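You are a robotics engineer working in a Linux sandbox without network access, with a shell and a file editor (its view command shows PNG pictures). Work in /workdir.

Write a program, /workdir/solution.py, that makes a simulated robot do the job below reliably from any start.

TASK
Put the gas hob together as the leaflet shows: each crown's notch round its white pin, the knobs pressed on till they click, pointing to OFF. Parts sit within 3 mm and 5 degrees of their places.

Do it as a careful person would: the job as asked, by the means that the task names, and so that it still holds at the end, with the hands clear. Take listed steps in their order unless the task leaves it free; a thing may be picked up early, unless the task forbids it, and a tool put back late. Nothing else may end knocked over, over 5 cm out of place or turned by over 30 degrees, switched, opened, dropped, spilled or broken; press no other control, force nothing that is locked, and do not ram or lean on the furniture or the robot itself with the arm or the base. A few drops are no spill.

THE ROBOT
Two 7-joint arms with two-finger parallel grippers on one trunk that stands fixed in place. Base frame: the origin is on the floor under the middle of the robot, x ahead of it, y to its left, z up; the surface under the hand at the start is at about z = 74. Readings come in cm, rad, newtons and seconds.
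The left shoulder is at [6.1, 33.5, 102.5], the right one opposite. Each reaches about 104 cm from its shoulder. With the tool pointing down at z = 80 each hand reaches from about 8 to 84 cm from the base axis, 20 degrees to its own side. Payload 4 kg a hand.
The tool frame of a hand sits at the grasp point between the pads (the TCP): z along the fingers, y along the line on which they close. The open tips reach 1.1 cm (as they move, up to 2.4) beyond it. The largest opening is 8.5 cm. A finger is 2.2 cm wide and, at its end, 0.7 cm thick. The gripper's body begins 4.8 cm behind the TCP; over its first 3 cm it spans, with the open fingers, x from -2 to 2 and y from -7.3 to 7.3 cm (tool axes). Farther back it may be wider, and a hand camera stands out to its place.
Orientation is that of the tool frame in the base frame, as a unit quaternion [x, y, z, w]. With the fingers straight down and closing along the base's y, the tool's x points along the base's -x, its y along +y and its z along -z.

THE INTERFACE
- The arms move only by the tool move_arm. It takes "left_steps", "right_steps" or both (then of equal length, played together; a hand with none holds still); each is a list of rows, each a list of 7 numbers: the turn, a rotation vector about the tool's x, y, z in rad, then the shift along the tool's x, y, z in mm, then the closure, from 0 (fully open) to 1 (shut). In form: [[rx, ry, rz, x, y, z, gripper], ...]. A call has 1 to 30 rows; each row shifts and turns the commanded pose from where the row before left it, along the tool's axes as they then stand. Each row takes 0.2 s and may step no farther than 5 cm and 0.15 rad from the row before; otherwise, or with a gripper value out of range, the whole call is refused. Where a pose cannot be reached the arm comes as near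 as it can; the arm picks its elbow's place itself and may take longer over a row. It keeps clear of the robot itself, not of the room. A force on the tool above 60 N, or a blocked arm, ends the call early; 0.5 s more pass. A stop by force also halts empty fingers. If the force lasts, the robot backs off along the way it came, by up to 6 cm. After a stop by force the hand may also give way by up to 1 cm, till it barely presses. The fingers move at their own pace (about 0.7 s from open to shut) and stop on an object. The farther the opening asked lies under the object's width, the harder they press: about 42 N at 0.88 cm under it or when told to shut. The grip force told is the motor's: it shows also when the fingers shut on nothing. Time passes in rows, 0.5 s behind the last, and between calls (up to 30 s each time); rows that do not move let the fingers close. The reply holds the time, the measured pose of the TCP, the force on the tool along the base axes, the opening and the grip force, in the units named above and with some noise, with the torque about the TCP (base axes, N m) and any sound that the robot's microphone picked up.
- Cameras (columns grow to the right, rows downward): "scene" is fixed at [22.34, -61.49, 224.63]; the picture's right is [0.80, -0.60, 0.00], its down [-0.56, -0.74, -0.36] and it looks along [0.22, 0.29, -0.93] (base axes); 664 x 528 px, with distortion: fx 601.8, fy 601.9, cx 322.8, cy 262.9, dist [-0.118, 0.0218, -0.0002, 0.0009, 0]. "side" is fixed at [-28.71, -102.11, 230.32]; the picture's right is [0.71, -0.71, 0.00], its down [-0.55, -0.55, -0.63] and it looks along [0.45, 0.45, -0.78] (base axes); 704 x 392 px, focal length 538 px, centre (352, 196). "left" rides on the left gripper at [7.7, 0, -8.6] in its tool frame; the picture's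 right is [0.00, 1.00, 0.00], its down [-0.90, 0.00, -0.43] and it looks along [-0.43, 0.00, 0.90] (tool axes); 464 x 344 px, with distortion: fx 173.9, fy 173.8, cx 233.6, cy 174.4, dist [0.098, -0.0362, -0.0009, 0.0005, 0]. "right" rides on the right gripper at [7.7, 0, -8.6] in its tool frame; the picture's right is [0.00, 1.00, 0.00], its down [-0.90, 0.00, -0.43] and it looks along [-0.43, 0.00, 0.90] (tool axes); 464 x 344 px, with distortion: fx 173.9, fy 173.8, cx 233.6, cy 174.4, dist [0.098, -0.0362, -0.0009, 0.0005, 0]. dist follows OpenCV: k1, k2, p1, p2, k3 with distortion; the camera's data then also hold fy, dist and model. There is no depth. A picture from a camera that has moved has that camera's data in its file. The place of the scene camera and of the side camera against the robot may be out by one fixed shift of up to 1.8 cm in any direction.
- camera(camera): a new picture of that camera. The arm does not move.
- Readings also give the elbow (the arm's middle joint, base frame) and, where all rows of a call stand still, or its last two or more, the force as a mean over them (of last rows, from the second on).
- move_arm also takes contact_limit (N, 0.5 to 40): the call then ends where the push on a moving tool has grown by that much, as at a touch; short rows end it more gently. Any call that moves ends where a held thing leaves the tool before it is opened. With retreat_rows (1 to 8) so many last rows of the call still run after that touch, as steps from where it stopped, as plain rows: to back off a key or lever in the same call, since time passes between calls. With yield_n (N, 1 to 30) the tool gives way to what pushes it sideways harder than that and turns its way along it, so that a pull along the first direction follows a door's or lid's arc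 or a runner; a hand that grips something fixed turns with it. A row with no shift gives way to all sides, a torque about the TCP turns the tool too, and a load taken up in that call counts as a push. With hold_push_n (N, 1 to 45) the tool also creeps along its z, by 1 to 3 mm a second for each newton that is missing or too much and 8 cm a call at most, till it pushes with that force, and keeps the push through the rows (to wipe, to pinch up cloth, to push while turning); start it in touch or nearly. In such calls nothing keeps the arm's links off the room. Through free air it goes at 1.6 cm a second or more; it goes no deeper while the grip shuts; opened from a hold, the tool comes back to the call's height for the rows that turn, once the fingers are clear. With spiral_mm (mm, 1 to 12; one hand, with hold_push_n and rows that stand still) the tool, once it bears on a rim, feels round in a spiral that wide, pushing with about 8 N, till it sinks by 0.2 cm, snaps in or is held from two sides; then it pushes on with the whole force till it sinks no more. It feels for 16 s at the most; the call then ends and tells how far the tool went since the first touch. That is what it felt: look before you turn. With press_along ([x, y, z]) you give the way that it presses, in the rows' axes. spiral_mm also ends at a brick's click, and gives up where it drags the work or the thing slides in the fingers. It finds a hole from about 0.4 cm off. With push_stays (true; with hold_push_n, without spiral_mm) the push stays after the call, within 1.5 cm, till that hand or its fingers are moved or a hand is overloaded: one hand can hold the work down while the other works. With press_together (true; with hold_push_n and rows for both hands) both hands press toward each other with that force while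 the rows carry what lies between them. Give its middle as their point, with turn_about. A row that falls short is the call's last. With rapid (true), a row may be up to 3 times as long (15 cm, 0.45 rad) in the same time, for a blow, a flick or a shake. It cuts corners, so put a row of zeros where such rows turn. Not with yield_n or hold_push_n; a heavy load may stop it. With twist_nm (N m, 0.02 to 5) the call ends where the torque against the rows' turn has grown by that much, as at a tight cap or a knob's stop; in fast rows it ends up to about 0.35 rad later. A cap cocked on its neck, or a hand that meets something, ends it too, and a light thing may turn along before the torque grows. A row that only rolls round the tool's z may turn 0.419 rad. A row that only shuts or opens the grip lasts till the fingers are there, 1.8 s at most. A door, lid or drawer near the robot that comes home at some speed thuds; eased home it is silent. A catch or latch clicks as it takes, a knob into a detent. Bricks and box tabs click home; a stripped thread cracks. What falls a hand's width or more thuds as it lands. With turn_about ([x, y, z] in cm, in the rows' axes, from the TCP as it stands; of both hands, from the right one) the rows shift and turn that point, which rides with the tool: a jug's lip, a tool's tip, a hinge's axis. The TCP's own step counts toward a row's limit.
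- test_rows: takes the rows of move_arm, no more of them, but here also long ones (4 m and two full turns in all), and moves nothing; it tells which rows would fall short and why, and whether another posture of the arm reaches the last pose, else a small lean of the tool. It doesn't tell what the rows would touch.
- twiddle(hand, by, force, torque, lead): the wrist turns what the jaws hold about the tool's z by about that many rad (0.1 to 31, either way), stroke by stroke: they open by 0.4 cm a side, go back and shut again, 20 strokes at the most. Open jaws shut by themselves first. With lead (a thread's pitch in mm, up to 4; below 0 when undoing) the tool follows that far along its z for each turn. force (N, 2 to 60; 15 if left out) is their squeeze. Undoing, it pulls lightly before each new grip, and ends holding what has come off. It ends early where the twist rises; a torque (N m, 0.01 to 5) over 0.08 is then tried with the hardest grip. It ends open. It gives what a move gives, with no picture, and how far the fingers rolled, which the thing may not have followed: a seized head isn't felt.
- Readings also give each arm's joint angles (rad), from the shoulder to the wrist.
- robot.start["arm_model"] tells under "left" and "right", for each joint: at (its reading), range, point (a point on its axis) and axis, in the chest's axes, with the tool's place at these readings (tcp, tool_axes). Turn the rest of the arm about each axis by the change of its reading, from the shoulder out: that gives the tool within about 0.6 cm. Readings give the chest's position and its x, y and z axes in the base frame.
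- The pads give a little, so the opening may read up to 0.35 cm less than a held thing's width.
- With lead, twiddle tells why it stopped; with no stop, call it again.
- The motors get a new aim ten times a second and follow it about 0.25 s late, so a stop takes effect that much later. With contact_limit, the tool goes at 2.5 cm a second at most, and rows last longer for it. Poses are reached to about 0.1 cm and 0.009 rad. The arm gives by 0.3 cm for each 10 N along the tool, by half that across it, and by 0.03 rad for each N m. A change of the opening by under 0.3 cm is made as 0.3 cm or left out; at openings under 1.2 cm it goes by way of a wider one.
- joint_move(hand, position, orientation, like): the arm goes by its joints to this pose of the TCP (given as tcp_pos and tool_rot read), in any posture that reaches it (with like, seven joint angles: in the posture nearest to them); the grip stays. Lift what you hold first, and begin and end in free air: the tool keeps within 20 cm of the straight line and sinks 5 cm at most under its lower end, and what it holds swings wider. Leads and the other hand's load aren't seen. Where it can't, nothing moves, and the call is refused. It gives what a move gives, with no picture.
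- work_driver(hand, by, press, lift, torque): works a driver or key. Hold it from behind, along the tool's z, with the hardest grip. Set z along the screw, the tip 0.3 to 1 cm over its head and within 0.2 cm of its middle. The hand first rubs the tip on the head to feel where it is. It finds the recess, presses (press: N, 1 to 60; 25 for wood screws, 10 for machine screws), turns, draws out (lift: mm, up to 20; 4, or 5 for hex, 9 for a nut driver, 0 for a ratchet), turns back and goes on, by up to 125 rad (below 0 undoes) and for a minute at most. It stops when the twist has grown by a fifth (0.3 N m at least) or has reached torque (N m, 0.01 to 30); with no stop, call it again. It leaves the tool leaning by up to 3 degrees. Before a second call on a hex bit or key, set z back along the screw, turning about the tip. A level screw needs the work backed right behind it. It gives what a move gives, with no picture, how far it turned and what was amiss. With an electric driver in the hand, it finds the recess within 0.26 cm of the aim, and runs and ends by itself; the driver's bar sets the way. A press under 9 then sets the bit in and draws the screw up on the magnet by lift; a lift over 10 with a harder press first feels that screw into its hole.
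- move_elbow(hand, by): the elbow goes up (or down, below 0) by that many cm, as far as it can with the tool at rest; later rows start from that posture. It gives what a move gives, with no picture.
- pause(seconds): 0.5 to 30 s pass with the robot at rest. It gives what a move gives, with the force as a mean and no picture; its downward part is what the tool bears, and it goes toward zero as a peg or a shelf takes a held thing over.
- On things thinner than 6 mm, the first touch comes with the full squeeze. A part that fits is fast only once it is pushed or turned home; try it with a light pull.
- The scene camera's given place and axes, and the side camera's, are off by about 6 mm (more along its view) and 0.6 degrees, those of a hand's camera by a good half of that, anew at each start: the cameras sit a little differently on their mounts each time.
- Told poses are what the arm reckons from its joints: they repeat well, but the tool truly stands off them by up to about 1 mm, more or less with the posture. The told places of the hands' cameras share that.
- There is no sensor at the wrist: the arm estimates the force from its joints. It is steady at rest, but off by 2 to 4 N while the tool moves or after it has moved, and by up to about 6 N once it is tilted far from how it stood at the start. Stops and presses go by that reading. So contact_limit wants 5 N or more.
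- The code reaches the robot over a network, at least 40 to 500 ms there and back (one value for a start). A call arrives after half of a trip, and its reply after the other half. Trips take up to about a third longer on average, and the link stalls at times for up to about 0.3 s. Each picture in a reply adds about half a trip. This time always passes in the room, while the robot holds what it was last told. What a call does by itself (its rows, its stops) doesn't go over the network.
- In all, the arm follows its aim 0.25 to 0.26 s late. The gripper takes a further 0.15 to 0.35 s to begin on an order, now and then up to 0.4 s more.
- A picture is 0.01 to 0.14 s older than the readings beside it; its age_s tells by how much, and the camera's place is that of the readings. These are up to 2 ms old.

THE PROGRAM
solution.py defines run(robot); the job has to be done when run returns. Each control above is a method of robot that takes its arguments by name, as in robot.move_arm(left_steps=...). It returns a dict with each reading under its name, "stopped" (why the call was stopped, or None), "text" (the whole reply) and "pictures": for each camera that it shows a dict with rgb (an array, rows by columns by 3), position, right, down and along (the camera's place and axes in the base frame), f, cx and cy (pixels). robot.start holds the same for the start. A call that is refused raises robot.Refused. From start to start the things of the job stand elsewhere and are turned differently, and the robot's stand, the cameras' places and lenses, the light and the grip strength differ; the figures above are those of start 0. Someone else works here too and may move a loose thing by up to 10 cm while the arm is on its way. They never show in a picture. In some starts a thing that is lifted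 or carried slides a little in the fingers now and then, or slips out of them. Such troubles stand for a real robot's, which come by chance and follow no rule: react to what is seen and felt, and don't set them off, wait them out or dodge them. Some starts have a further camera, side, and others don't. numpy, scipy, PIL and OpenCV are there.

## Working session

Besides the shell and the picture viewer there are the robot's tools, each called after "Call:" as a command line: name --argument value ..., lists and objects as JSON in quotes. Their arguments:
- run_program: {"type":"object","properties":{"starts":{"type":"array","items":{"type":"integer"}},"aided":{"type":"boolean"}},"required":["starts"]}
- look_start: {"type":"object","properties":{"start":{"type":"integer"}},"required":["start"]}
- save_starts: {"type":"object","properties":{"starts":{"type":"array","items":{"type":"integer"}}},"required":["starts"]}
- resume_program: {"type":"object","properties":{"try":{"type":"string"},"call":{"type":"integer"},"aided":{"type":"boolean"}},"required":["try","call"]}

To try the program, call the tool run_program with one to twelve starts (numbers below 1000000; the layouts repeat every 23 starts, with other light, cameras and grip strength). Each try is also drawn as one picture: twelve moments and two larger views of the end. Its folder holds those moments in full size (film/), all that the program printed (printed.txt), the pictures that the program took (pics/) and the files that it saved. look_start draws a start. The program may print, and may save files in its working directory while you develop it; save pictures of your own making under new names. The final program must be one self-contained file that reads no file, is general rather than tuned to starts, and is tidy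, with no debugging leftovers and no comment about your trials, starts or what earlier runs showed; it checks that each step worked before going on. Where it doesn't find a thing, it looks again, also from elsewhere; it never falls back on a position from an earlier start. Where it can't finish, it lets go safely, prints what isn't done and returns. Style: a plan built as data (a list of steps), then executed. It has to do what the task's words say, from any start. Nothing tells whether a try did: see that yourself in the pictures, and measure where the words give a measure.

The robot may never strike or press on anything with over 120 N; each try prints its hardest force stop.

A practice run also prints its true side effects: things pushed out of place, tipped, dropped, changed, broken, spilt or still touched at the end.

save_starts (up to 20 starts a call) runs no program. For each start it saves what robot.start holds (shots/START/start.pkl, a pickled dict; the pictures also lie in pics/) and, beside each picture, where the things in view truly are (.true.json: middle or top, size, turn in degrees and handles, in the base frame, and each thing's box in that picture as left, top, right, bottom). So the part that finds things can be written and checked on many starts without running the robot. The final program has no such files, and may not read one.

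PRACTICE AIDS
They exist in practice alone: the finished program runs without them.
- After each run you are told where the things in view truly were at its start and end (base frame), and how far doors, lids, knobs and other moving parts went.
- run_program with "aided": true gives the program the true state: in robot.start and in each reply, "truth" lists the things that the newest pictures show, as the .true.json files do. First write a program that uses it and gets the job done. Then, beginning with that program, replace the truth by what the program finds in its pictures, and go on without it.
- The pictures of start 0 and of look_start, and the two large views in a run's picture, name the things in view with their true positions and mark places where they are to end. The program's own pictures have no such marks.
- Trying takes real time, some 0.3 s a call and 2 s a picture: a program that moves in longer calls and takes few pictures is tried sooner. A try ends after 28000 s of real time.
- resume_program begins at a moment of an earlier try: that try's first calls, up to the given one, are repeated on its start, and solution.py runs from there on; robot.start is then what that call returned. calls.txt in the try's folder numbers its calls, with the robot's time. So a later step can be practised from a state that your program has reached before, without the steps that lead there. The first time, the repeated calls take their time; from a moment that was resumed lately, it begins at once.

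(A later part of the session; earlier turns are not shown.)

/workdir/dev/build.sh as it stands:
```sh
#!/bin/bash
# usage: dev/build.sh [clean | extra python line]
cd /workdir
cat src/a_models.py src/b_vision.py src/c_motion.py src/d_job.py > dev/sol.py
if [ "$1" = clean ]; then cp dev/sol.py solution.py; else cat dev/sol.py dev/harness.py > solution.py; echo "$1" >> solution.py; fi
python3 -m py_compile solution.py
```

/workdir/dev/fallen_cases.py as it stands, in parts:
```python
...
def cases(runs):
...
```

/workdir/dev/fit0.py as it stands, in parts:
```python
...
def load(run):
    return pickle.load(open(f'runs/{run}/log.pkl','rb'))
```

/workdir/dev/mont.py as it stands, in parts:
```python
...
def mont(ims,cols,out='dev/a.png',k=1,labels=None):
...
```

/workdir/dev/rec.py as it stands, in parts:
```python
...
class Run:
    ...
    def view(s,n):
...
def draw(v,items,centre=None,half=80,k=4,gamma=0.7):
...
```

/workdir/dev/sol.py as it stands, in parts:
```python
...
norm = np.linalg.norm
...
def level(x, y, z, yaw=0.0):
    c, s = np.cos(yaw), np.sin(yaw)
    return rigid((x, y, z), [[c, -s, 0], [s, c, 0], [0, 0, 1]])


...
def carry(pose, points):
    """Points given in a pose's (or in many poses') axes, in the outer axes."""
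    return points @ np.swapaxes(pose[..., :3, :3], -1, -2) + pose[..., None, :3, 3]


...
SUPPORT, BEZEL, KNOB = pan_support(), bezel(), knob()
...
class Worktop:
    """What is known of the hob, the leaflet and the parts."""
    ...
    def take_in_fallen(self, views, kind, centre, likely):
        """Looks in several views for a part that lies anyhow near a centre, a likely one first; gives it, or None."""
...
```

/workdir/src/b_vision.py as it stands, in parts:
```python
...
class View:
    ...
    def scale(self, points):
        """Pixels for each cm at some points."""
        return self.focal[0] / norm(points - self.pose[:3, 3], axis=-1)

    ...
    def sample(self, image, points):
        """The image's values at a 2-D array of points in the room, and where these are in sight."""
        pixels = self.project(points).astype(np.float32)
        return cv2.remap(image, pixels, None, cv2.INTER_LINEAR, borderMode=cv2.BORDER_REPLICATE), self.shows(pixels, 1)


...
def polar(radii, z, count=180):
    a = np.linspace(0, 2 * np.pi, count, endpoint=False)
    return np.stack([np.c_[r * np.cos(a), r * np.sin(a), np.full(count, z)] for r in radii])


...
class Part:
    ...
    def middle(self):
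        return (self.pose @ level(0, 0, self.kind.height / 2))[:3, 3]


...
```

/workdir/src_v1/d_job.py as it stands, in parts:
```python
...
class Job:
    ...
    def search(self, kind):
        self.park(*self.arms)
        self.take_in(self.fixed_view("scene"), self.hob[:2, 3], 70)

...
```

```bash
cd /workdir && cat dev/harness.py dev/exp_drop.py dev/exp_flip.py dev/brief.sh dev/ends.py dev/t_fallen.py dev/fallen_cases.py dev/ed.py; ls runs | tail -20
```

```text
# ------------------------------------------------------------------ development harness
import pickle as _pickle, time as _time, traceback as _tb, os as _os
np.set_printoptions(precision=3, suppress=True, linewidth=220)
_REPLAY = None   # (path, number of calls)
_NOTES = []
_LOG = open("trace.txt", "w")
def _p(*a):
    print(*a, file=_LOG, flush=True)
class _Rec:
    def __init__(s, robot):
        s.r = robot; s.Refused = robot.Refused; s.calls = []; s.old = []; s.start = robot.start; s.truth = None; s.t = 0
        if _REPLAY:
            s.start, s.old = _pickle.load(open(_REPLAY[0], "rb")); s.old = s.old[:_REPLAY[1]]
    def __getattr__(s, name):
        def f(**kw):
            n = len(s.calls)
            if n < len(s.old):
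                assert s.old[n][0] == name, (n, name, s.old[n][0])
                r = s.old[n][2]
            else:
                r = getattr(s.r, name)(**kw)
            s.calls.append((name, kw, r))
            s.t = r.get("t", s.t)
            if r.get("truth"): s.truth = r["truth"]
            if name == "camera": _p(f"  #{n+1} camera", kw["camera"], "pic", sum(c[0] == "camera" for c in s.calls))
            else:
                h = "left" if "left_steps" in kw or kw.get("hand") == "left" else "right"
                extra = [l for l in r["text"].split("\n") if not l.startswith(("t:", "left_", "right_", "chest", "truth")) and "joints allow" not in l]
                _p(f"  #{n+1} {name} {h} n={len(kw.get(h+'_steps', []))}", {k: v for k, v in kw.items() if not k.endswith("steps") and k != "press_along"} or "", "t", r.get("t"), r.get(h+"_tcp_pos"), "F", r.get(h+"_wrist_force"), "op", r.get(h+"_opening"), r.get(h+"_grip_force"), "q", np.round(r.get(h+"_joint angles", 0), 2).tolist(), " | ".join(extra).replace("the force on the tool changed by as much as was asked; the commanded pose now lies on the row's line, as far along as the tool got", "TOUCH")[:300])
            return r
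        return f
_NM = {"knob bezel": "bezel", "hob knob": "knob"}
def _vs(rec, kind, pose):
    c = [x for x in rec.truth or [] if _NM.get(x["name"], x["name"].replace(" burner", "")) == kind.name]
    if not c: return "(no truth)"
    mid = (pose @ level(0, 0, kind.height / 2))[:3, 3]
    x = min(c, key=lambda x: norm(x["centre"] - mid))
    off = {"crown": -90, "knob": 90}.get(kind.family, 0)
    dy = np.degrees(wrap(yaw_of(pose) - np.radians(x["yaw"] + off), kind.period)).round(1) if kind.period else ""
    return f"truth {x['centre']} yaw {x['yaw']} tilt {x['tilt']} ERR {(mid - x['centre']).round(2)} dyaw {dy}"
def _fmt(x):
    if isinstance(x, Part): return f"<{x.kind.name} {x.pose[:3,3].round(2)} yaw {np.degrees(yaw_of(x.pose)):.1f} tilt {np.degrees(tilt_of(x.pose)):.1f} s {x.share:.2f}>"
    if isinstance(x, Transfer): return f"<{x.arm.side} cost {x.cost:.2f} final {x.final} w {x.hold.width} lean {np.degrees(np.arcsin(x.pick[2,0])):.0f} pick {x.pick[:3,3].round(1)} yaw {np.degrees(yaw_of(x.pick)):.0f} put {x.put[:3,3].round(1)} yaw {np.degrees(yaw_of(x.put)):.0f}>"
    if isinstance(x, Arm): return x.side
    if isinstance(x, Kind): return x.name
    if isinstance(x, View): return "view"
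    if isinstance(x, (list, tuple)): return "[" + ", ".join(map(_fmt, x)) + "]"
    if isinstance(x, np.ndarray) and x.shape == (4, 4): return f"({x[:3,3].round(2)} yaw {np.degrees(yaw_of(x)):.2f})"
    return str(x)
_JOB = []
def _trace(Job, name):
    old = getattr(Job, name)
    def f(self, *a, **k):
        if name == "set_up": _JOB.append(self)
        job = _JOB[-1]
        _p(f"> {name}", *map(_fmt, a)); t = _time.process_time()
        if name == "regard": _NOTES.append(("regard", len(job.robot.calls) + 1, a[0].held.kind.name, a[0].held.pose.copy(), a[0].hold.width))
        try: r = old(self, *a, **k)
        except (Trouble, Hopeless) as e:
            _p(f"! {name}: {e}"); raise
        more = ""
        if isinstance(r, Part): more = _vs(job.robot, r.kind, r.pose)
        if name == "inspect": more = _vs(job.robot, a[0].kind, job.worktop.seat(a[0]))
        if name == "inspect": _NOTES.append(("inspect", len(job.robot.calls), PLAN.index(a[0]), job.worktop.hob.copy()))
        if name == "calibrate": more = a[0].camera_error; _NOTES.append(("calibrate", a[0].side, a[0].camera_frame, a[0].camera_error))
        if name == "regard" and a[0].held:
            w = a[0].pose @ a[0].held.pose
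            more = f"held {_fmt(Part(a[0].held.kind, w, a[0].held.share))} in hand {a[0].held.pose[:3,3]} " + _vs(job.robot, a[0].held.kind, w)
        _p(f"< {name}", _fmt(r) if r is not None else "", more, f"cpu {_time.process_time()-t:.1f}")
        if name == "advance" and a[0] in job.worktop.seated: _p(f"done {a[0]} t={job.robot.t} calls={len(job.robot.calls)}")
        return r
    setattr(Job, name, f)
for _n in "set_up calibrate take_in take_in_fallen look_for survey choose pick regard inspect advance seat_part let_go recover set_down put_aside make_room review hand_over".split():
    for _c in (Job, Worktop):
        if hasattr(_c, _n): _trace(_c, _n)
_lower = Arm.lower
def lower(self, goal, limit):
    r = _lower(self, goal, limit)
    _p(f"  lower {self.held.kind.name if self.held else 'empty'} touch {r} miss {(self.pose - goal)[:3,3].round(2)}")
    return r
Arm.lower = lower
_fit_held = fit_held
def fit_held(view, tool, part):
    r = _fit_held(view, tool, part)
    _p(f"  fit_held {part.kind.name} shift {(r.middle() - part.middle()).round(2)} tilt {np.degrees(tilt_of(inv(part.pose) @ r.pose)):.1f} turn {np.degrees(yaw_of(inv(part.pose) @ r.pose)):.1f} s {r.share:.2f}")
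    return r
_run = run
def run(robot):
    rec = _Rec(robot)
    try: _run(rec)
    except BaseException:
        _tb.print_exc(); _tb.print_exc(file=_LOG)
    finally:
        _pickle.dump((rec.start, rec.calls), open("rec.pkl", "wb")); _pickle.dump(_NOTES, open("notes.pkl", "wb")); _LOG.flush()
_rng = None
_send = Arm.send
_dropped = Counter()
def send(self, rows, **options):
    global _rng
    if _rng is None: _rng = np.random.default_rng(int(abs(self.robot.start["left_tcp_pos"][0] * 1000)) + _SEED)
    if self.held and not options and len(rows) > 9 and _dropped[self.held.kind.name] < 1 and _rng.random() < _PDROP and abs(self.pose[2, 2]) > 0.6:
        _dropped[self.held.kind.name] += 1
        k = int(_rng.integers(3, len(rows) - 2))
        _send(self, rows[:k])
        if self.pose[2, 3] < 90 and self.pose[2, 2] < -0.7:
            axis = _rng.normal(size=2); axis *= _rng.uniform(0, 0.12 if self.held.kind is not SUPPORT else 0.04) / norm(axis)
            up = -8 * self.pose[2, :3]
            _send(self, [[*axis, 0, *up]] * 5)
        part = self.release(); c = self.closure; self.closure = max(0, 1 - (self.hold.width + 1.5) / OPEN)
        _send(self, [self.STILL]); self.closure = c
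        _p("=== dropped", _fmt(part))
        raise Slipped(part)
    return _send(self, rows, **options)
Arm.send = send
_holds_at = holds_at
_EXP = [True]
def holds_at(point, yaws, width, slack, final=True, leans=(0, 10, 20, 30, 40, 50, -10, -20)):
    return _holds_at(point, yaws, width, slack, final, (*leans, -20) if len(leans) == 6 and _EXP else leans)
def _looks(job, part, tag):
    views = []
    for slant in (0, 0.9, 0.9):
        views.append(job.look_at(part, slant, views)); _NOTES.append((tag, len(job.robot.calls), part.kind.name, part.pose.copy()))
def _flip(job, kind):
    part = job.locate(kind)
    if kind is BEZEL: _looks(job, part, "upright")
    ground = job.worktop.ground(without=part)
    picks = {arm: best_tools(arm, kind, part.pose, ground) for arm in job.arms}
    tr = best_transfer(kind, picks, picks, False, job.failed)
    job.pick(part, tr); job.hand_over(tr.arm)
    part = job.worktop.loose[-1]
    _looks(job, part, "upturned")
    return part
_work = Job.work
_spots = Worktop.free_spots
def work(job):
    Worktop.free_spots = lambda self, kind, ground: [s for s in _spots(self, kind, ground) if not self.on_hob(*s[:2])] or _spots(self, kind, ground)
    flipped = []
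    for kind in _KINDS:
        for _ in range(3):
            try: flipped.append(_flip(job, kind)); break
            except Trouble as t: job.recover(t)
    Worktop.free_spots = _spots
    _EXP.clear(); holds_of.cache_clear()
    for part in flipped:
        job.worktop.loose = [p for p in job.worktop.loose if p.kind is not part.kind or apart(p.pose, part.pose) > 3]
        job.worktop.lose(Part(part.kind, level(2, -2, 0) @ part.pose))
    _p("=== normal work")
    _work(job)
Job.work = work
#!/bin/bash
# brief.sh DIR [from-pattern]
awk -v p="${2:-set_up}" '$0~p{f=1} f' /workdir/runs/$1/trace.txt | grep -E "^(< (look_for|choose|regard|inspect)|!|> (look_for|survey|hand_over|make_room|put_aside)|done|===)" | grep -v "^! advance\|^< look_for   " | sed -E 's/^< regard \([^)]*\)/regard/; s/ +/ /g; s/in hand \[[^]]*\]//; s/cpu 0\.[0-9]//' | cut -c1-215
"""Judges runs from their traces: last truth seen for each inspected part, and troubles."""
import sys,glob,re
for d in sorted(sum([glob.glob(f'/workdir/runs/{int(a):03d}_*') for a in sys.argv[1:]],[]),key=lambda d:(d.split('_')[0],int(d.split('start')[1]))):
    t=open(d+'/trace.txt').read()
    print(d.split('/')[-1],'done',t.count('\ndone '),'slips',t.count('left the tool')//1,'|',open(d+'/printed.txt').read().replace('\n',' / ')[:600])
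from fallen_cases import *
import time,sys
runs=[tuple(map(int,a.split('_'))) for a in sys.argv[1:]]
for r,name,ns,k,c,likely,res in cases(runs):
    V=[r.view(n) for n in ns]
    hob=[n[3] for n in r.notes if n[0]=='inspect'][0]
    w=Worktop(hob,hob@level(30,0,-4)); t=time.time()
    p=w.take_in_fallen(V,k,c,likely)
    tr=re.search(r'truth.*?tilt \d+',res)
    print(name,k.name,'L' if likely else '-',p and f'{p.middle().round(2)} tilt {np.degrees(tilt_of(p.pose)):.0f} s {p.share:.2f} ag {agreement(V,p):.2f}',f'{time.time()-t:.1f}s',tr and tr.group(0))
from rec import *
def cases(runs):
    for run,st in runs:
        r=Run(run,st);t=r.trace.split('\n')
        for i,l in enumerate(t):
            m=re.match(r'> take_in_fallen \[.*?\] (.*?) \[(.*?)\] (.*)',l)
            if m:
                ns=[int(x) for x in re.findall(r'#(\d+) camera (?:left|right)','\n'.join(t[:i]))[-3:]]
                c=np.array(list(map(float,m.group(2).split())))
                lk=re.match(r'<.*?\[(.*?)\] yaw (\S+)',m.group(3))
                likely=lk and Part(K[m.group(1)],level(*map(float,lk.group(1).split()),np.radians(float(lk.group(2)))))
                yield r,f'{run}_{st}_{ns[0]}',ns,K[m.group(1)],c,likely,t[i+1]
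if __name__=='__main__':
    from mont import mont
    ims=[];L=[]
    for r,name,ns,k,c,likely,res in cases([(14,18),(14,19)]):
        if k.family in('cap','crown') and likely:
            V=[r.view(n) for n in ns];P=measure(V,k,likely.pose,FREE,rough=False)
            mk=[np.round((port_marks if k.family=='crown' else spigot_mark)(v,P),3).tolist() for v in V]
            print(name,k.name,P.pose[:3,3],round(P.share,2),mk,res[17:75])
            if 'tilt 1.6' in res or '164.6' in res:
                ims+=[draw(v,[],P.middle(),half=45,k=3) for v in V];L+=ns
    mont(ims,3,labels=L)
def sub(f,a,b,n=1):
    s=open(f).read(); assert s.count(a)>=1,(f,a); assert n==0 or s.count(a)==n,(f,a,s.count(a)); open(f,'w').write(s.replace(a,b))
A,B,C,D=['/workdir/src/'+x for x in('a_models.py','b_vision.py','c_motion.py','d_job.py')]
011_start16
011_start17
011_start4
011_start6
011_start7
011_start8
011_start9
012_start0
012_start11
012_start4
012_start9
013_start1
014_start18
014_start19
014_start20
014_start21
015_start10
015_start2
015_start22
015_start8
```

```bash
cd /workdir && dev/brief.sh 015_start2 "dropped <bezel" | head -70; cat dev/rec.py dev/mont.py
```

```text
=== dropped <bezel [56.04 33.41 80.31] yaw -0.6 tilt 30.8 s 1.00>
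! seat_part: the bezel has slipped out of the fingers
> look_for <bezel [56.04 33.41 73.97] yaw 0.0 tilt 0.0 s 0.00>
< look_for <bezel [58.92 33.09 74.87] yaw -179.3 tilt 180.0 s 0.90> truth [56.2, 33.4, 80.7] yaw -129.0 tilt 31 ERR [ 2.72 -0.31 -6.28] dyaw cpu 3.0
< choose <left cost 0.30 final False w 4.06 lean -0 pick [58.9 33.1 76.4] yaw 1 put [58.9 33.1 76.4] yaw 1> 
> hand_over left
> put_aside right
regard held <bezel [ 53.01 -13.07 79.85] yaw -59.7 tilt 0.4 s 0.75>  truth [53.0, -13.1, 80.2] yaw -9.0 tilt 1 ERR [0.01 0.02 0.1 ] dyaw 
> look_for <bezel [ 53.01 -13.07 78.1 ] yaw -60.2 tilt 0.0 s 1.00>
< look_for <bezel [ 53. -13.04 78.87] yaw 176.2 tilt 180.0 s 0.71> truth [53.0, -13.1, 78.4] yaw -9.0 tilt 0 ERR [-0. 0.06 0.02] dyaw cpu 3.7
< choose <right cost 0.30 final False w 4.06 lean -0 pick [ 53. -13. 80.4] yaw 26 put [ 53. -13. 80.4] yaw 26> 
> hand_over right
> put_aside left
regard held <bezel [48.93 16.61 75.99] yaw -14.9 tilt 0.4 s 0.71>  truth [49.0, 17.0, 76.3] yaw 21.0 tilt 180 ERR [-0.07 -0.39 0.14] dyaw 
> look_for <bezel [48.96 16.88 74.17] yaw -14.9 tilt 0.1 s 1.00>
< look_for <bezel [49.06 17.12 74.87] yaw -57.3 tilt 180.0 s 0.92> truth [49.1, 17.2, 74.5] yaw 21.0 tilt 180 ERR [-0.04 -0.08 -0.08] dyaw cpu 3.6
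< choose <right cost 0.31 final False w 4.06 lean -0 pick [49.1 17.1 76.4] yaw 63 put [49.1 17.1 76.4] yaw 63> 
> hand_over right
! hand_over: the fingers did not close on the bezel as they should
> put_aside right
regard held <bezel [ 53.38 -12.81 80.9 ] yaw 30.1 tilt 179.1 s 0.71>  truth [53.2, -12.9, 80.5] yaw -7.0 tilt 170 ERR [ 0.17 0.09 -0.05] dyaw 
> look_for <bezel [ 53.05 -13.07 79.23] yaw 30.1 tilt 179.8 s 1.00>
< look_for <bezel [ 52.9 -13.18 78.87] yaw -123.9 tilt 180.0 s 0.78> truth [52.9, -13.2, 78.5] yaw -6.0 tilt 180 ERR [-0. 0.02 -0.08] dyaw cpu 3.8
< choose <left cost 0.43 final False w 4.06 lean -0 pick [ 52.9 -13.2 80.4] yaw -79 put [ 52.9 -13.2 80.4] yaw -79> 
> hand_over left
> put_aside right
regard held <bezel [ 52.95 -13.02 79.9 ] yaw -59.5 tilt 0.3 s 0.84>  truth [52.9, -13.1, 80.2] yaw -132.0 tilt 0 ERR [0.06 0.08 0.15] dyaw 
> look_for <bezel [ 53.06 -13.14 78.12] yaw -60.0 tilt 0.3 s 1.00>
< look_for <bezel [ 53.03 -13.18 78.87] yaw -1.3 tilt 180.0 s 0.79> truth [53.0, -13.2, 78.4] yaw -132.0 tilt 0 ERR [0.03 0.02 0.02] dyaw 
< choose <left cost 0.44 final False w 4.06 lean -0 pick [ 53. -13.2 80.4] yaw -76 put [ 53. -13.2 80.4] yaw -76> 
> hand_over left
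> put_aside right
regard held <bezel [ 53.26 -12.98 80.02] yaw -59.8 tilt 0.3 s 0.82>  truth [53.0, -13.1, 80.2] yaw -4.0 tilt 180 ERR [0.26 0.12 0.27] dyaw 
> look_for <bezel [ 53.01 -13.09 78.25] yaw -60.4 tilt 0.2 s 1.00>
< look_for <bezel [ 52.76 -13.26 78.87] yaw 3.9 tilt 180.0 s 0.76> truth [52.8, -13.3, 78.5] yaw -5.0 tilt 180 ERR [-0.04 0.04 -0.08] dyaw cpu 4.1
< choose <left cost 0.39 final False w 4.06 lean -0 pick [ 52.8 -13.3 80.4] yaw -71 put [ 52.8 -13.3 80.4] yaw -71> 
> hand_over left
> put_aside right
regard held <bezel [ 52.94 -13.1 79.96] yaw -59.8 tilt 0.2 s 0.81>  truth [52.9, -13.1, 80.3] yaw -127.0 tilt 0 ERR [0.04 0. 0.11] dyaw 
> look_for <bezel [ 52.92 -13.09 78.08] yaw -60.3 tilt 0.1 s 1.00>
< look_for <bezel [ 52.94 -13.06 78.87] yaw 177.8 tilt 180.0 s 0.72> truth [52.9, -13.1, 78.4] yaw -127.0 tilt 0 ERR [0.04 0.04 0.02] dyaw cpu 4.3
< choose <left cost 0.41 final False w 4.06 lean 0 pick [ 52.9 -13.1 80.4] yaw -77 put [ 52.9 -13.1 80.4] yaw -77> 
> hand_over left
> put_aside right
regard held <bezel [ 53.32 -12.96 80.08] yaw -60.2 tilt 0.2 s 0.79>  truth [53.0, -13.1, 80.3] yaw -10.0 tilt 179 ERR [0.32 0.14 0.23] dyaw 
> look_for <bezel [ 52.98 -13.13 78.29] yaw -60.2 tilt 0.4 s 1.00>
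< look_for <bezel [ 52.73 -13.29 78.87] yaw 57.0 tilt 180.0 s 0.76> truth [52.7, -13.3, 78.5] yaw -9.0 tilt 180 ERR [ 0.03 0.01 -0.08] dyaw cpu 3.9
< choose <left cost 0.37 final False w 4.06 lean 0 pick [ 52.7 -13.3 80.4] yaw -63 put [ 52.7 -13.3 80.4] yaw -63> 
> hand_over left
> put_aside right
regard held <bezel [ 53.1 -13.11 79.89] yaw -60.0 tilt 0.2 s 0.80>  truth [53.1, -13.2, 80.3] yaw -113.0 tilt 0 ERR [-0. 0.09 0.04] dyaw 
> look_for <bezel [ 52.95 -13.06 78.09] yaw -60.0 tilt 0.1 s 1.00>
< look_for <bezel [ 52.96 -13.05 78.87] yaw -0.1 tilt 180.0 s 0.77> truth [52.9, -13.1, 78.4] yaw -113.0 tilt 0 ERR [0.06 0.05 0.02] dyaw 
< choose <left cost 0.40 final False w 4.06 lean -0 pick [ 53. -13. 80.4] yaw -75 put [ 53. -13. 80.4] yaw -75> 
> hand_over left
> put_aside right
regard held <bezel [ 53.32 -13.02 80.01] yaw -60.1 tilt 1.0 s 0.81>  truth [53.1, -13.2, 80.2] yaw -22.0 tilt 180 ERR [0.23 0.18 0.26] dyaw 
> look_for <bezel [ 52.96 -13.13 78.27] yaw -60.0 tilt 0.1 s 1.00>
< look_for <bezel [ 52.72 -13.33 78.87] yaw 174.9 tilt 180.0 s 0.79> truth [52.7, -13.3, 78.5] yaw -22.0 tilt 180 ERR [ 0.02 -0.03 -0.08] dyaw cpu 3.4
< choose <left cost 0.38 final False w 4.06 lean 0 pick [ 52.7 -13.3 80.4] yaw -65 put [ 52.7 -13.3 80.4] yaw -65> 
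> hand_over left
! hand_over: the fingers did not close on the bezel as they should
> put_aside left
regard held <bezel [ 52.97 -13.16 80.88] yaw -74.9 tilt 171.3 s 0.94>  truth [53.1, -13.2, 80.6] yaw -37.0 tilt 170 ERR [-0.11 -0.03 -0.17] dyaw 
> look_for <bezel [ 53.07 -13.14 78.89] yaw -74.9 tilt 179.8 s 1.00>
< look_for <bezel [ 53.12 -13.28 78.87] yaw 176.2 tilt 180.0 s 0.81> truth [53.2, -13.1, 78.5] yaw -38.0 tilt 180 ERR [-0.08 -0.18 -0.08] dyaw cpu 3.9
< choose <right cost 0.51 final False w 4.06 lean 10 pick [ 52.9 -13.4 80.5] yaw 26 put [ 52.9 -13.4 80.5] yaw 26> 
> hand_over right
! hand_over: the fingers did not close on the bezel as they should
> put_aside right
from sol import *
import pickle,re,glob
np.set_printoptions(precision=3,suppress=True,linewidth=200)
NM={'knob bezel':'bezel','hob knob':'knob'}
K={k.name:k for k in KINDS}
def tp(r,h): return rigid(r[h+'_tcp_pos'],Rotation.from_quat(r[h+'_tool_rot']).as_matrix())
class Run:
    def __init__(s,n,st="*"):
        s.dir=glob.glob(f"/workdir/runs/{int(n):03d}_start{st}")[0]
        s.start,s.calls=pickle.load(open(s.dir+'/rec.pkl','rb'))
        s.mount={h:CAMERA_MOUNT for h in('left','right')};s.notes=pickle.load(open(s.dir+'/notes.pkl','rb'))
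        s.trace=open(s.dir+'/trace.txt').read()
        s.err={n[1]:n[2:] for n in s.notes if n[0]=='calibrate'}
    def view(s,n):
        name,kw,r=s.calls[n-1];h=kw['camera'];v=View(r['pictures'][h],*s.err.get(h,()));v.raw=r['pictures'][h]['rgb'];v.side=h
        if h in s.mount:
            v.tool=v.told@inv(s.mount[h])
            v.opening=next(c[2][h+'_opening'] for c in s.calls[n-1::-1] if h+'_opening' in c[2])
            v=v.without(placed(finger_solid(np.clip(v.opening,0,8.5))+PALM_SOLID,v.tool))
        v.truth=[];v.hob=None
        for x in r.get('truth') or []:
            if x['name']=='gas hob': v.hob=level(*x['centre'][:2],78);continue
            if x['name']=='leaflet': v.leaflet=x;continue
            k=K[NM.get(x['name'],x['name'].replace(' burner',''))]
            p=Part(k,level(*x['centre'],np.radians(x['yaw']+{'crown':-90,'knob':90}.get(k.family,0)))@level(0,0,-k.height/2));p.tilt=x['tilt'];v.truth.append(p)
        return v
def draw(v,items,centre=None,half=80,k=4,gamma=0.7):
    im=(255*(v.raw/255.)**gamma).astype(np.uint8)[...,::-1]
    c=np.array([232,172]) if centre is None else v.project(np.array([centre]))[0].round().astype(int)
    M=np.array([[k,0,k*(half-c[0])],[0,k,k*(half-c[1])]],float)
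    out=cv2.warpAffine(im,M,(2*half*k,2*half*k),flags=cv2.INTER_CUBIC)
    for model,pose,col in items:
        for tone,solid,*_ in model:
            _,px,_=outline(v,solid,inv(v.pose)@pose)
            for p in px: cv2.circle(out,tuple((p*k+M[:,2]).round().astype(int)),1,col,-1)
    return out
import sys, cv2, numpy as np, os
def mont(ims,cols,out='dev/a.png',k=1,labels=None):
    ims=[cv2.resize(i,None,fx=k,fy=k,interpolation=cv2.INTER_CUBIC) if k!=1 else i.copy() for i in ims]
    H=max(i.shape[0] for i in ims);W=max(i.shape[1] for i in ims)
    rows=-(-len(ims)//cols)
    M=np.zeros((H*rows,W*cols,3),np.uint8)
    for n,i in enumerate(ims):
        if i.ndim==2: i=cv2.cvtColor(i,cv2.COLOR_GRAY2BGR)
        if labels: cv2.putText(i,str(labels[n]),(3,14),0,.5,(0,0,255),1)
        M[n//cols*H:n//cols*H+i.shape[0],n%cols*W:n%cols*W+i.shape[1]]=i
    cv2.imwrite(out,M)
if __name__=='__main__':
    k=float(sys.argv[1]);cols=int(sys.argv[2])
    mont([cv2.imread(f) for f in sys.argv[3:]],cols,k=k,labels=[os.path.basename(f) for f in sys.argv[3:]])
```

```bash
cd /workdir && dev/build.sh && python3 dev/t_fallen.py 15_2 15_22 14_18 14_19 14_20 14_21 15_10 15_8 2>&1 | grep bezel
```

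```text
15_2_326 bezel L [58.92 33.09 74.42] tilt 180 s 0.90 ag 0.00 2.6s truth [56.2, 33.4, 80.7] yaw -129.0 tilt 31
15_2_350 bezel L [ 52.99 -13.04  78.42] tilt 180 s 0.72 ag 0.00 3.1s truth [53.0, -13.1, 78.4] yaw -9.0 tilt 0
15_2_375 bezel - [49.06 17.12 74.42] tilt 180 s 0.92 ag 0.00 3.3s truth [49.1, 17.2, 74.5] yaw 21.0 tilt 180
15_2_407 bezel - [ 52.9  -13.18  78.42] tilt 180 s 0.78 ag 0.00 3.4s truth [52.9, -13.2, 78.5] yaw -6.0 tilt 180
15_2_433 bezel L [ 53.02 -13.18  78.42] tilt 180 s 0.79 ag 0.00 0.1s truth [53.0, -13.2, 78.4] yaw -132.0 tilt 0
15_2_461 bezel - [ 52.76 -13.26  78.42] tilt 180 s 0.74 ag 0.00 2.9s truth [52.8, -13.3, 78.5] yaw -5.0 tilt 180
15_2_488 bezel L [ 52.94 -13.06  78.42] tilt 180 s 0.72 ag 0.00 3.3s truth [52.9, -13.1, 78.4] yaw -127.0 tilt 0
15_2_517 bezel - [ 52.73 -13.29  78.42] tilt 180 s 0.76 ag 0.00 3.2s truth [52.7, -13.3, 78.5] yaw -9.0 tilt 180
15_2_544 bezel L [ 52.96 -13.05  78.42] tilt 180 s 0.77 ag 0.00 0.2s truth [52.9, -13.1, 78.4] yaw -113.0 tilt 0
15_2_573 bezel - [ 52.72 -13.33  78.42] tilt 180 s 0.79 ag 0.00 2.9s truth [52.7, -13.3, 78.5] yaw -22.0 tilt 180
15_2_603 bezel L [ 53.12 -13.28  78.42] tilt 180 s 0.81 ag 0.00 3.6s truth [53.2, -13.1, 78.5] yaw -38.0 tilt 180
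15_22_343 bezel - [64.83 33.32 74.43] tilt 180 s 0.88 ag 0.00 2.3s truth [64.8, 33.4, 74.5] yaw 32.0 tilt 180
15_22_374 bezel - [53.93 16.93 74.43] tilt 180 s 0.96 ag 0.00 2.6s truth [53.9, 17.0, 74.5] yaw -10.0 tilt 180
15_22_404 bezel - [ 58.09 -13.12  78.43] tilt 180 s 0.93 ag 0.00 3.0s truth [58.1, -13.0, 78.5] yaw -57.0 tilt 180
15_22_432 bezel L [53.99 16.96 74.43] tilt 0 s 0.87 ag 0.00 0.1s truth [53.9, 17.0, 74.4] yaw -121.0 tilt 0
15_22_452 bezel L [ 61.48 -26.79  74.43] tilt 0 s 0.93 ag 0.00 0.1s truth [61.5, -26.7, 74.4] yaw 173.0 tilt 0
15_22_475 bezel L [ 78.83 -52.74  74.43] tilt 0 s 0.83 ag 0.00 0.1s truth [78.9, -52.7, 74.4] yaw -70.0 tilt 0
14_18_354 bezel - [ 49.1  -26.8   74.42] tilt 180 s 0.86 ag 0.00 2.5s truth [49.0, -26.8, 74.5] yaw -179.0 tilt 180
14_18_381 bezel - [ 52.87 -13.22  78.42] tilt 180 s 0.88 ag 0.00 2.7s truth [52.8, -13.2, 78.5] yaw -100.0 tilt 180
14_18_402 bezel - [48.62 46.94 74.42] tilt 180 s 0.89 ag 0.00 2.5s truth [48.6, 46.9, 74.5] yaw -95.0 tilt 180
14_18_421 bezel - [48.83 47.01 74.42] tilt 180 s 0.90 ag 0.00 2.5s truth [48.9, 46.9, 74.5] yaw -167.0 tilt 180
14_18_439 bezel L [48.77 46.93 74.42] tilt 180 s 0.87 ag 0.00 2.5s truth [48.8, 46.9, 74.5] yaw 134.0 tilt 178
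14_18_457 bezel L [48.91 46.99 74.42] tilt 180 s 0.88 ag 0.00 2.7s truth [48.9, 47.0, 74.5] yaw 75.0 tilt 179
14_18_476 bezel L [48.79 46.92 74.42] tilt 180 s 0.87 ag 0.00 2.6s truth [48.8, 46.9, 74.5] yaw 15.0 tilt 178
14_18_494 bezel L [48.82 46.96 74.42] tilt 180 s 0.88 ag 0.00 2.6s truth [48.8, 47.0, 74.5] yaw -45.0 tilt 180
14_18_512 bezel - [48.77 46.96 74.42] tilt 180 s 0.91 ag 0.00 2.5s truth [48.9, 46.9, 74.5] yaw -104.0 tilt 179
14_18_530 bezel - [48.76 46.9  74.42] tilt 180 s 0.90 ag 0.00 2.6s truth [48.8, 46.9, 74.5] yaw -165.0 tilt 179
14_18_549 bezel - [48.8  46.96 74.42] tilt 180 s 0.91 ag 0.00 2.5s truth [48.8, 46.9, 74.5] yaw 135.0 tilt 179
14_18_567 bezel L [48.74 46.84 74.42] tilt 180 s 0.87 ag 0.00 2.3s truth [48.7, 46.8, 74.5] yaw 74.0 tilt 180
14_19_410 bezel L [ 59.43 -22.87  74.46] tilt 0 s 0.91 ag 0.00 0.1s truth [59.4, -22.9, 74.4] yaw 14.0 tilt 0
14_19_429 bezel L [ 52.54 -25.3   74.46] tilt 0 s 0.90 ag 0.00 0.1s truth [52.5, -25.3, 74.4] yaw -67.0 tilt 0
14_19_450 bezel - [ 57.94 -28.85  74.46] tilt 180 s 0.94 ag 0.00 2.5s truth [57.9, -28.8, 74.5] yaw 12.0 tilt 180
14_19_469 bezel - [ 48.84 -32.    74.46] tilt 180 s 0.89 ag 0.00 2.3s truth [52.5, -25.3, 74.4] yaw -67.0 tilt 0
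14_19_482 bezel - [ 48.84 -32.    74.46] tilt 180 s 0.90 ag 0.00 2.6s truth [52.5, -25.3, 74.4] yaw -67.0 tilt 0
14_19_502 bezel - [ 48.99 -32.04  74.46] tilt 180 s 0.86 ag 0.00 2.3s truth [52.5, -25.3, 74.4] yaw -67.0 tilt 0
14_19_515 bezel - [ 48.98 -32.03  74.46] tilt 180 s 0.90 ag 0.00 2.2s truth [52.5, -25.3, 74.4] yaw -67.0 tilt 0
14_19_535 bezel - [ 49.   -32.04  74.46] tilt 180 s 0.85 ag 0.00 2.2s truth [52.5, -25.3, 74.4] yaw -67.0 tilt 0
14_19_556 bezel - [ 48.71 -32.03  74.46] tilt 180 s 0.87 ag 0.00 2.7s truth [52.5, -25.3, 74.4] yaw -67.0 tilt 0
14_19_567 bezel - None 2.7s truth [52.5, -25.3, 74.4] yaw -67.0 tilt 0
14_20_379 bezel L [ 57.54 -32.22  74.38] tilt 0 s 0.94 ag 0.00 0.1s truth [57.6, -32.2, 74.4] yaw 125.0 tilt 0
14_20_398 bezel L [ 69.02 -36.72  74.38] tilt 0 s 0.86 ag 0.00 0.1s truth [69.0, -36.7, 74.4] yaw -32.0 tilt 0
14_20_419 bezel - [ 53.85 -37.93  74.38] tilt 180 s 0.94 ag 0.00 2.7s truth [57.6, -32.2, 74.4] yaw 125.0 tilt 0
14_20_436 bezel - [ 48.93 -41.98  74.38] tilt 180 s 0.94 ag 0.00 2.6s truth [49.0, -42.0, 74.5] yaw 140.0 tilt 180
14_20_454 bezel - [ 48.7  -41.83  74.38] tilt 180 s 0.97 ag 0.00 2.6s truth [48.7, -41.8, 74.5] yaw -159.0 tilt 180
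14_20_473 bezel - [ 48.81 -41.92  74.38] tilt 180 s 0.95 ag 0.00 2.5s truth [48.8, -41.9, 74.5] yaw -115.0 tilt 179
14_20_491 bezel - [ 48.67 -41.96  74.38] tilt 180 s 0.95 ag 0.00 2.6s truth [48.7, -42.0, 74.5] yaw 164.0 tilt 180
14_20_509 bezel - [ 48.71 -41.88  74.38] tilt 180 s 0.95 ag 0.00 2.4s truth [48.7, -41.9, 74.5] yaw -134.0 tilt 180
15_8_342 bezel L [ 61.04 -32.29  75.36] tilt 23 s 0.71 ag 0.00 2.9s truth [61.1, -32.2, 75.3] yaw -83.0 tilt 26
15_8_361 bezel L [ 49.06 -36.11  74.41] tilt 0 s 0.88 ag 0.00 0.1s truth [49.1, -36.1, 74.4] yaw 8.0 tilt 0
15_8_381 bezel L [ 51.42 -49.27  74.41] tilt 0 s 0.89 ag 0.00 0.1s truth [51.4, -49.3, 74.4] yaw 137.0 tilt 0
```

```bash
cd /workdir && cat > dev/t_bz.py <<'EOF'
from fallen_cases import *
from mont import mont
import sys
want=sys.argv[1:]
runs=sorted({tuple(map(int,a.split('_')[:2])) for a in want})
ims=[];L=[]
for r,name,ns,k,c,likely,res in cases(runs):
    if name in want:
        V=[r.view(n) for n in ns]
        hob=[n[3] for n in r.notes if n[0]=='inspect'][0]
        w=Worktop(hob,hob@level(30,0,-4))
        p=w.take_in_fallen(V,k,c,likely)
        ims+=[draw(v,[],p.middle(),half=32,k=4,gamma=1) for v in V];L+=[name+' '+re.search(r'truth.*?(tilt \d+)',res).group(1),'','']
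mont(ims,6,labels=L)
EOF
python3 dev/t_bz.py 15_2_350 15_2_407 15_2_433 15_2_461 15_22_432 15_22_374 14_19_410 14_19_450 15_22_404 15_8_361
```

```text
(no output)
```

View /workdir/dev/a.png

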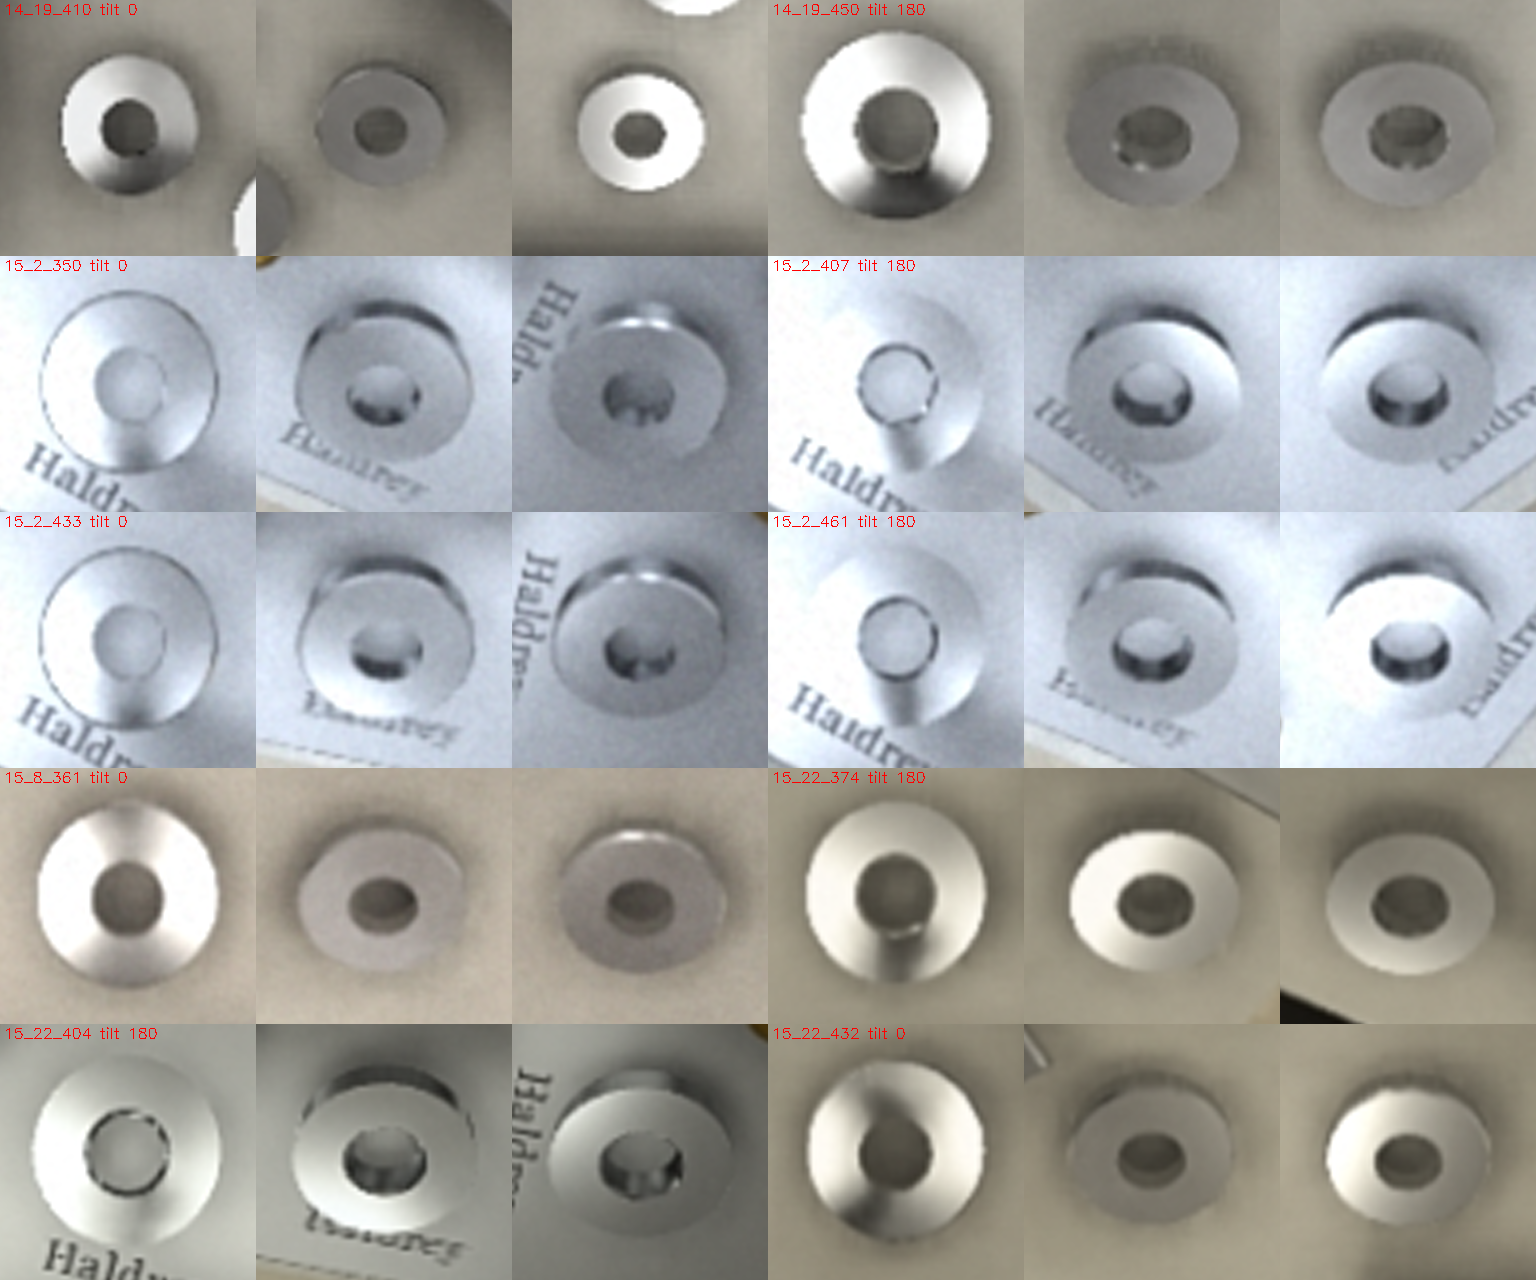

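```bash
cd /workdir && cat > dev/t_bz2.py <<'EOF'
from fallen_cases import *
import sys,os
if not os.path.exists('dev/bz.pkl'):
    data=[]
    for r,name,ns,k,c,likely,res in cases([(15,2),(15,22),(14,18),(14,19),(14,20),(15,8),(15,10),(14,21)]):
        if k is not BEZEL: continue
        V=[r.view(n) for n in ns]
        hob=[n[3] for n in r.notes if n[0]=='inspect'][0]
        w=Worktop(hob,hob@level(30,0,-4))
        p=w.take_in_fallen(V,k,c,likely)
        if p is None: continue
        m=re.search(r'truth \[(.*?)\].*?tilt (\d+)',res); t=int(m.group(2))
        if norm(np.array(eval(m.group(1)))-p.middle())>1: t=180
        data.append((name,V,p.pose,t))
    pickle.dump(data,open('dev/bz.pkl','wb'))
data=pickle.load(open('dev/bz.pkl','rb'))
def rim(v,pose,r0):
    radii=r0+np.linspace(-0.4,0.4,33)
    z=0.87 if pose[2,2]>0 else 0.0
    g,seen=v.sample(v.tones['dark'],carry(pose,polar(radii,z,36)))
    rise=np.abs(g[4:]-g[:-4]); w=np.maximum(rise-0.6*rise.max(0),0)
    rr=(w*radii[2:-2,None]).sum(0)/(w.sum(0)+1e-9)
    d=(rr[:18]+rr[18:])/2
    return np.median(d)
for name,V,pose,t in data:
    print(name,t,round(pose[2,3],1),np.round([rim(v,pose,0.9) for v in V],3),np.round([rim(v,pose,2.06) for v in V],3),np.round([v.scale(pose[:3,3]) for v in V],1))
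EOF
python3 dev/t_bz2.py
```

```text
15_2_326 180 74.9 [0.919 0.941 0.943] [2.117 2.105 2.123] [ 8.2 10.2 10.1]
15_2_350 0 78.9 [0.834 0.86  0.856] [2.08  2.162 2.102] [10.4 10.5 10.5]
15_2_375 180 74.9 [0.933 0.952 0.922] [2.127 2.13  2.108] [10.8 10.3 10.1]
15_2_407 180 78.9 [0.923 0.945 0.955] [2.135 2.145 2.136] [10.2 10.3 10.3]
15_2_433 0 78.9 [0.852 0.85  0.85 ] [2.061 2.112 2.08 ] [10.4 10.5 10.5]
15_2_461 180 78.9 [0.936 0.934 0.947] [2.125 2.19  2.127] [10.3 10.3 10.4]
15_2_488 0 78.9 [0.83  0.857 0.837] [2.062 2.173 2.077] [10.4 10.6 10.5]
15_2_517 180 78.9 [0.931 0.932 0.935] [2.138 2.16  2.12 ] [10.3 10.2 10.4]
15_2_544 0 78.9 [0.824 0.841 0.843] [2.049 2.117 2.098] [10.4 10.5 10.5]
15_2_573 180 78.9 [0.926 0.924 0.9  ] [2.128 2.175 2.117] [10.3 10.2 10.3]
15_2_603 180 78.9 [0.9   0.94  0.927] [2.107 2.099 2.162] [10.9 10.9 11. ]
15_22_343 180 74.9 [0.93  0.942 0.945] [2.12  2.151 2.174] [7.8 6.7 7.7]
15_22_374 180 74.9 [0.95  0.954 0.956] [2.105 2.107 2.109] [10.3  9.9  9.9]
15_22_404 180 78.9 [0.946 0.965 0.943] [2.106 2.111 2.106] [10.8 10.8 10.8]
15_22_432 0 74.0 [0.858 0.854 0.854] [2.012 2.084 2.052] [10.   9.5  9.5]
15_22_452 0 74.0 [0.85  0.858 0.857] [2.021 2.026 2.054] [10.2  9.6  9.6]
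15_22_475 0 74.0 [0.857 0.842 0.864] [2.042 2.03  2.028] [10.1  8.1  9.5]
14_18_354 180 74.9 [0.926 0.932 0.917] [2.119 2.088 2.091] [8.  7.7 7.7]
14_18_381 180 78.9 [0.933 0.944 0.936] [2.12  2.106 2.114] [9.9 9.3 9.2]
14_18_402 180 74.9 [0.933 0.949 0.927] [2.098 2.203 2.114] [7.9 7.6 7.6]
14_18_421 180 74.9 [0.925 0.95  0.921] [2.095 2.208 2.108] [7.9 7.6 7.5]
14_18_439 178 74.9 [0.932 0.947 0.925] [2.102 2.209 2.107] [7.9 7.6 7.6]
14_18_457 179 74.9 [0.947 0.972 0.922] [2.104 2.187 2.108] [7.9 7.6 7.6]
14_18_476 178 74.9 [0.94  0.957 0.933] [2.108 2.212 2.105] [7.9 7.6 7.6]
14_18_494 180 74.9 [0.937 0.948 0.923] [2.11  2.199 2.101] [7.9 7.5 7.6]
14_18_512 179 74.9 [0.941 0.971 0.926] [2.106 2.185 2.117] [7.9 7.6 7.6]
14_18_530 179 74.9 [0.927 0.955 0.933] [2.107 2.19  2.114] [7.9 7.6 7.6]
14_18_549 179 74.9 [0.94  0.944 0.917] [2.105 2.173 2.107] [7.8 7.6 7.6]
14_18_567 180 74.9 [0.926 0.954 0.918] [2.096 2.211 2.114] [7.9 7.6 7.6]
14_19_410 0 74.0 [0.849 0.853 0.834] [2.004 2.081 2.024] [7.8 7.5 7.5]
14_19_429 0 74.0 [0.842 0.856 0.833] [2.016 2.096 2.018] [7.8 7.5 7.5]
14_19_450 180 74.9 [0.955 0.915 0.954] [2.105 2.105 2.101] [10.8 10.2 10.2]
14_19_469 180 74.9 [0.955 0.945 0.954] [2.105 2.114 2.112] [10.6 10.3 10.2]
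14_19_482 180 74.9 [0.954 0.953 0.963] [2.1   2.119 2.1  ] [11.  10.2 10.2]
14_19_502 180 74.9 [0.957 0.923 0.956] [2.109 2.114 2.11 ] [10.7 10.2 10.2]
14_19_515 180 74.9 [0.957 0.948 0.957] [2.108 2.149 2.112] [11.  10.2 10.2]
14_19_535 180 74.9 [0.959 0.927 0.961] [2.111 2.116 2.096] [10.7 10.2 10.2]
14_19_556 180 74.9 [0.949 0.955 0.955] [2.107 2.158 2.118] [10.5 10.2 10.2]
14_20_379 0 73.9 [0.838 0.855 0.845] [2.015 2.036 2.011] [7.8 7.6 7.5]
14_20_398 0 73.9 [0.849 0.858 0.848] [2.012 2.087 2.05 ] [7.8 7.5 7.5]
14_20_419 180 74.8 [0.951 0.96  0.958] [2.108 2.102 2.102] [8.1 7.8 7.8]
14_20_436 180 74.8 [0.942 0.935 0.938] [2.102 2.118 2.115] [8.1 7.8 7.8]
14_20_454 180 74.8 [0.948 0.965 0.944] [2.104 2.124 2.105] [8.1 7.8 7.9]
14_20_473 179 74.8 [0.951 0.964 0.942] [2.109 2.12  2.108] [8.1 7.8 7.8]
14_20_491 180 74.8 [0.951 0.961 0.93 ] [2.106 2.091 2.115] [8.1 7.8 7.8]
14_20_509 180 74.8 [0.951 0.965 0.929] [2.109 2.111 2.111] [8.1 7.8 7.8]
15_8_342 26 74.9 [0.824 0.838 0.761] [2.079 2.046 2.091] [10.9 10.2 10. ]
15_8_361 0 74.0 [0.839 0.847 0.842] [2.039 2.075 2.098] [10.2  9.7  9.7]
15_8_381 0 74.0 [0.837 0.812 0.844] [2.03  2.084 2.058] [10.2  9.7  9.7]
```

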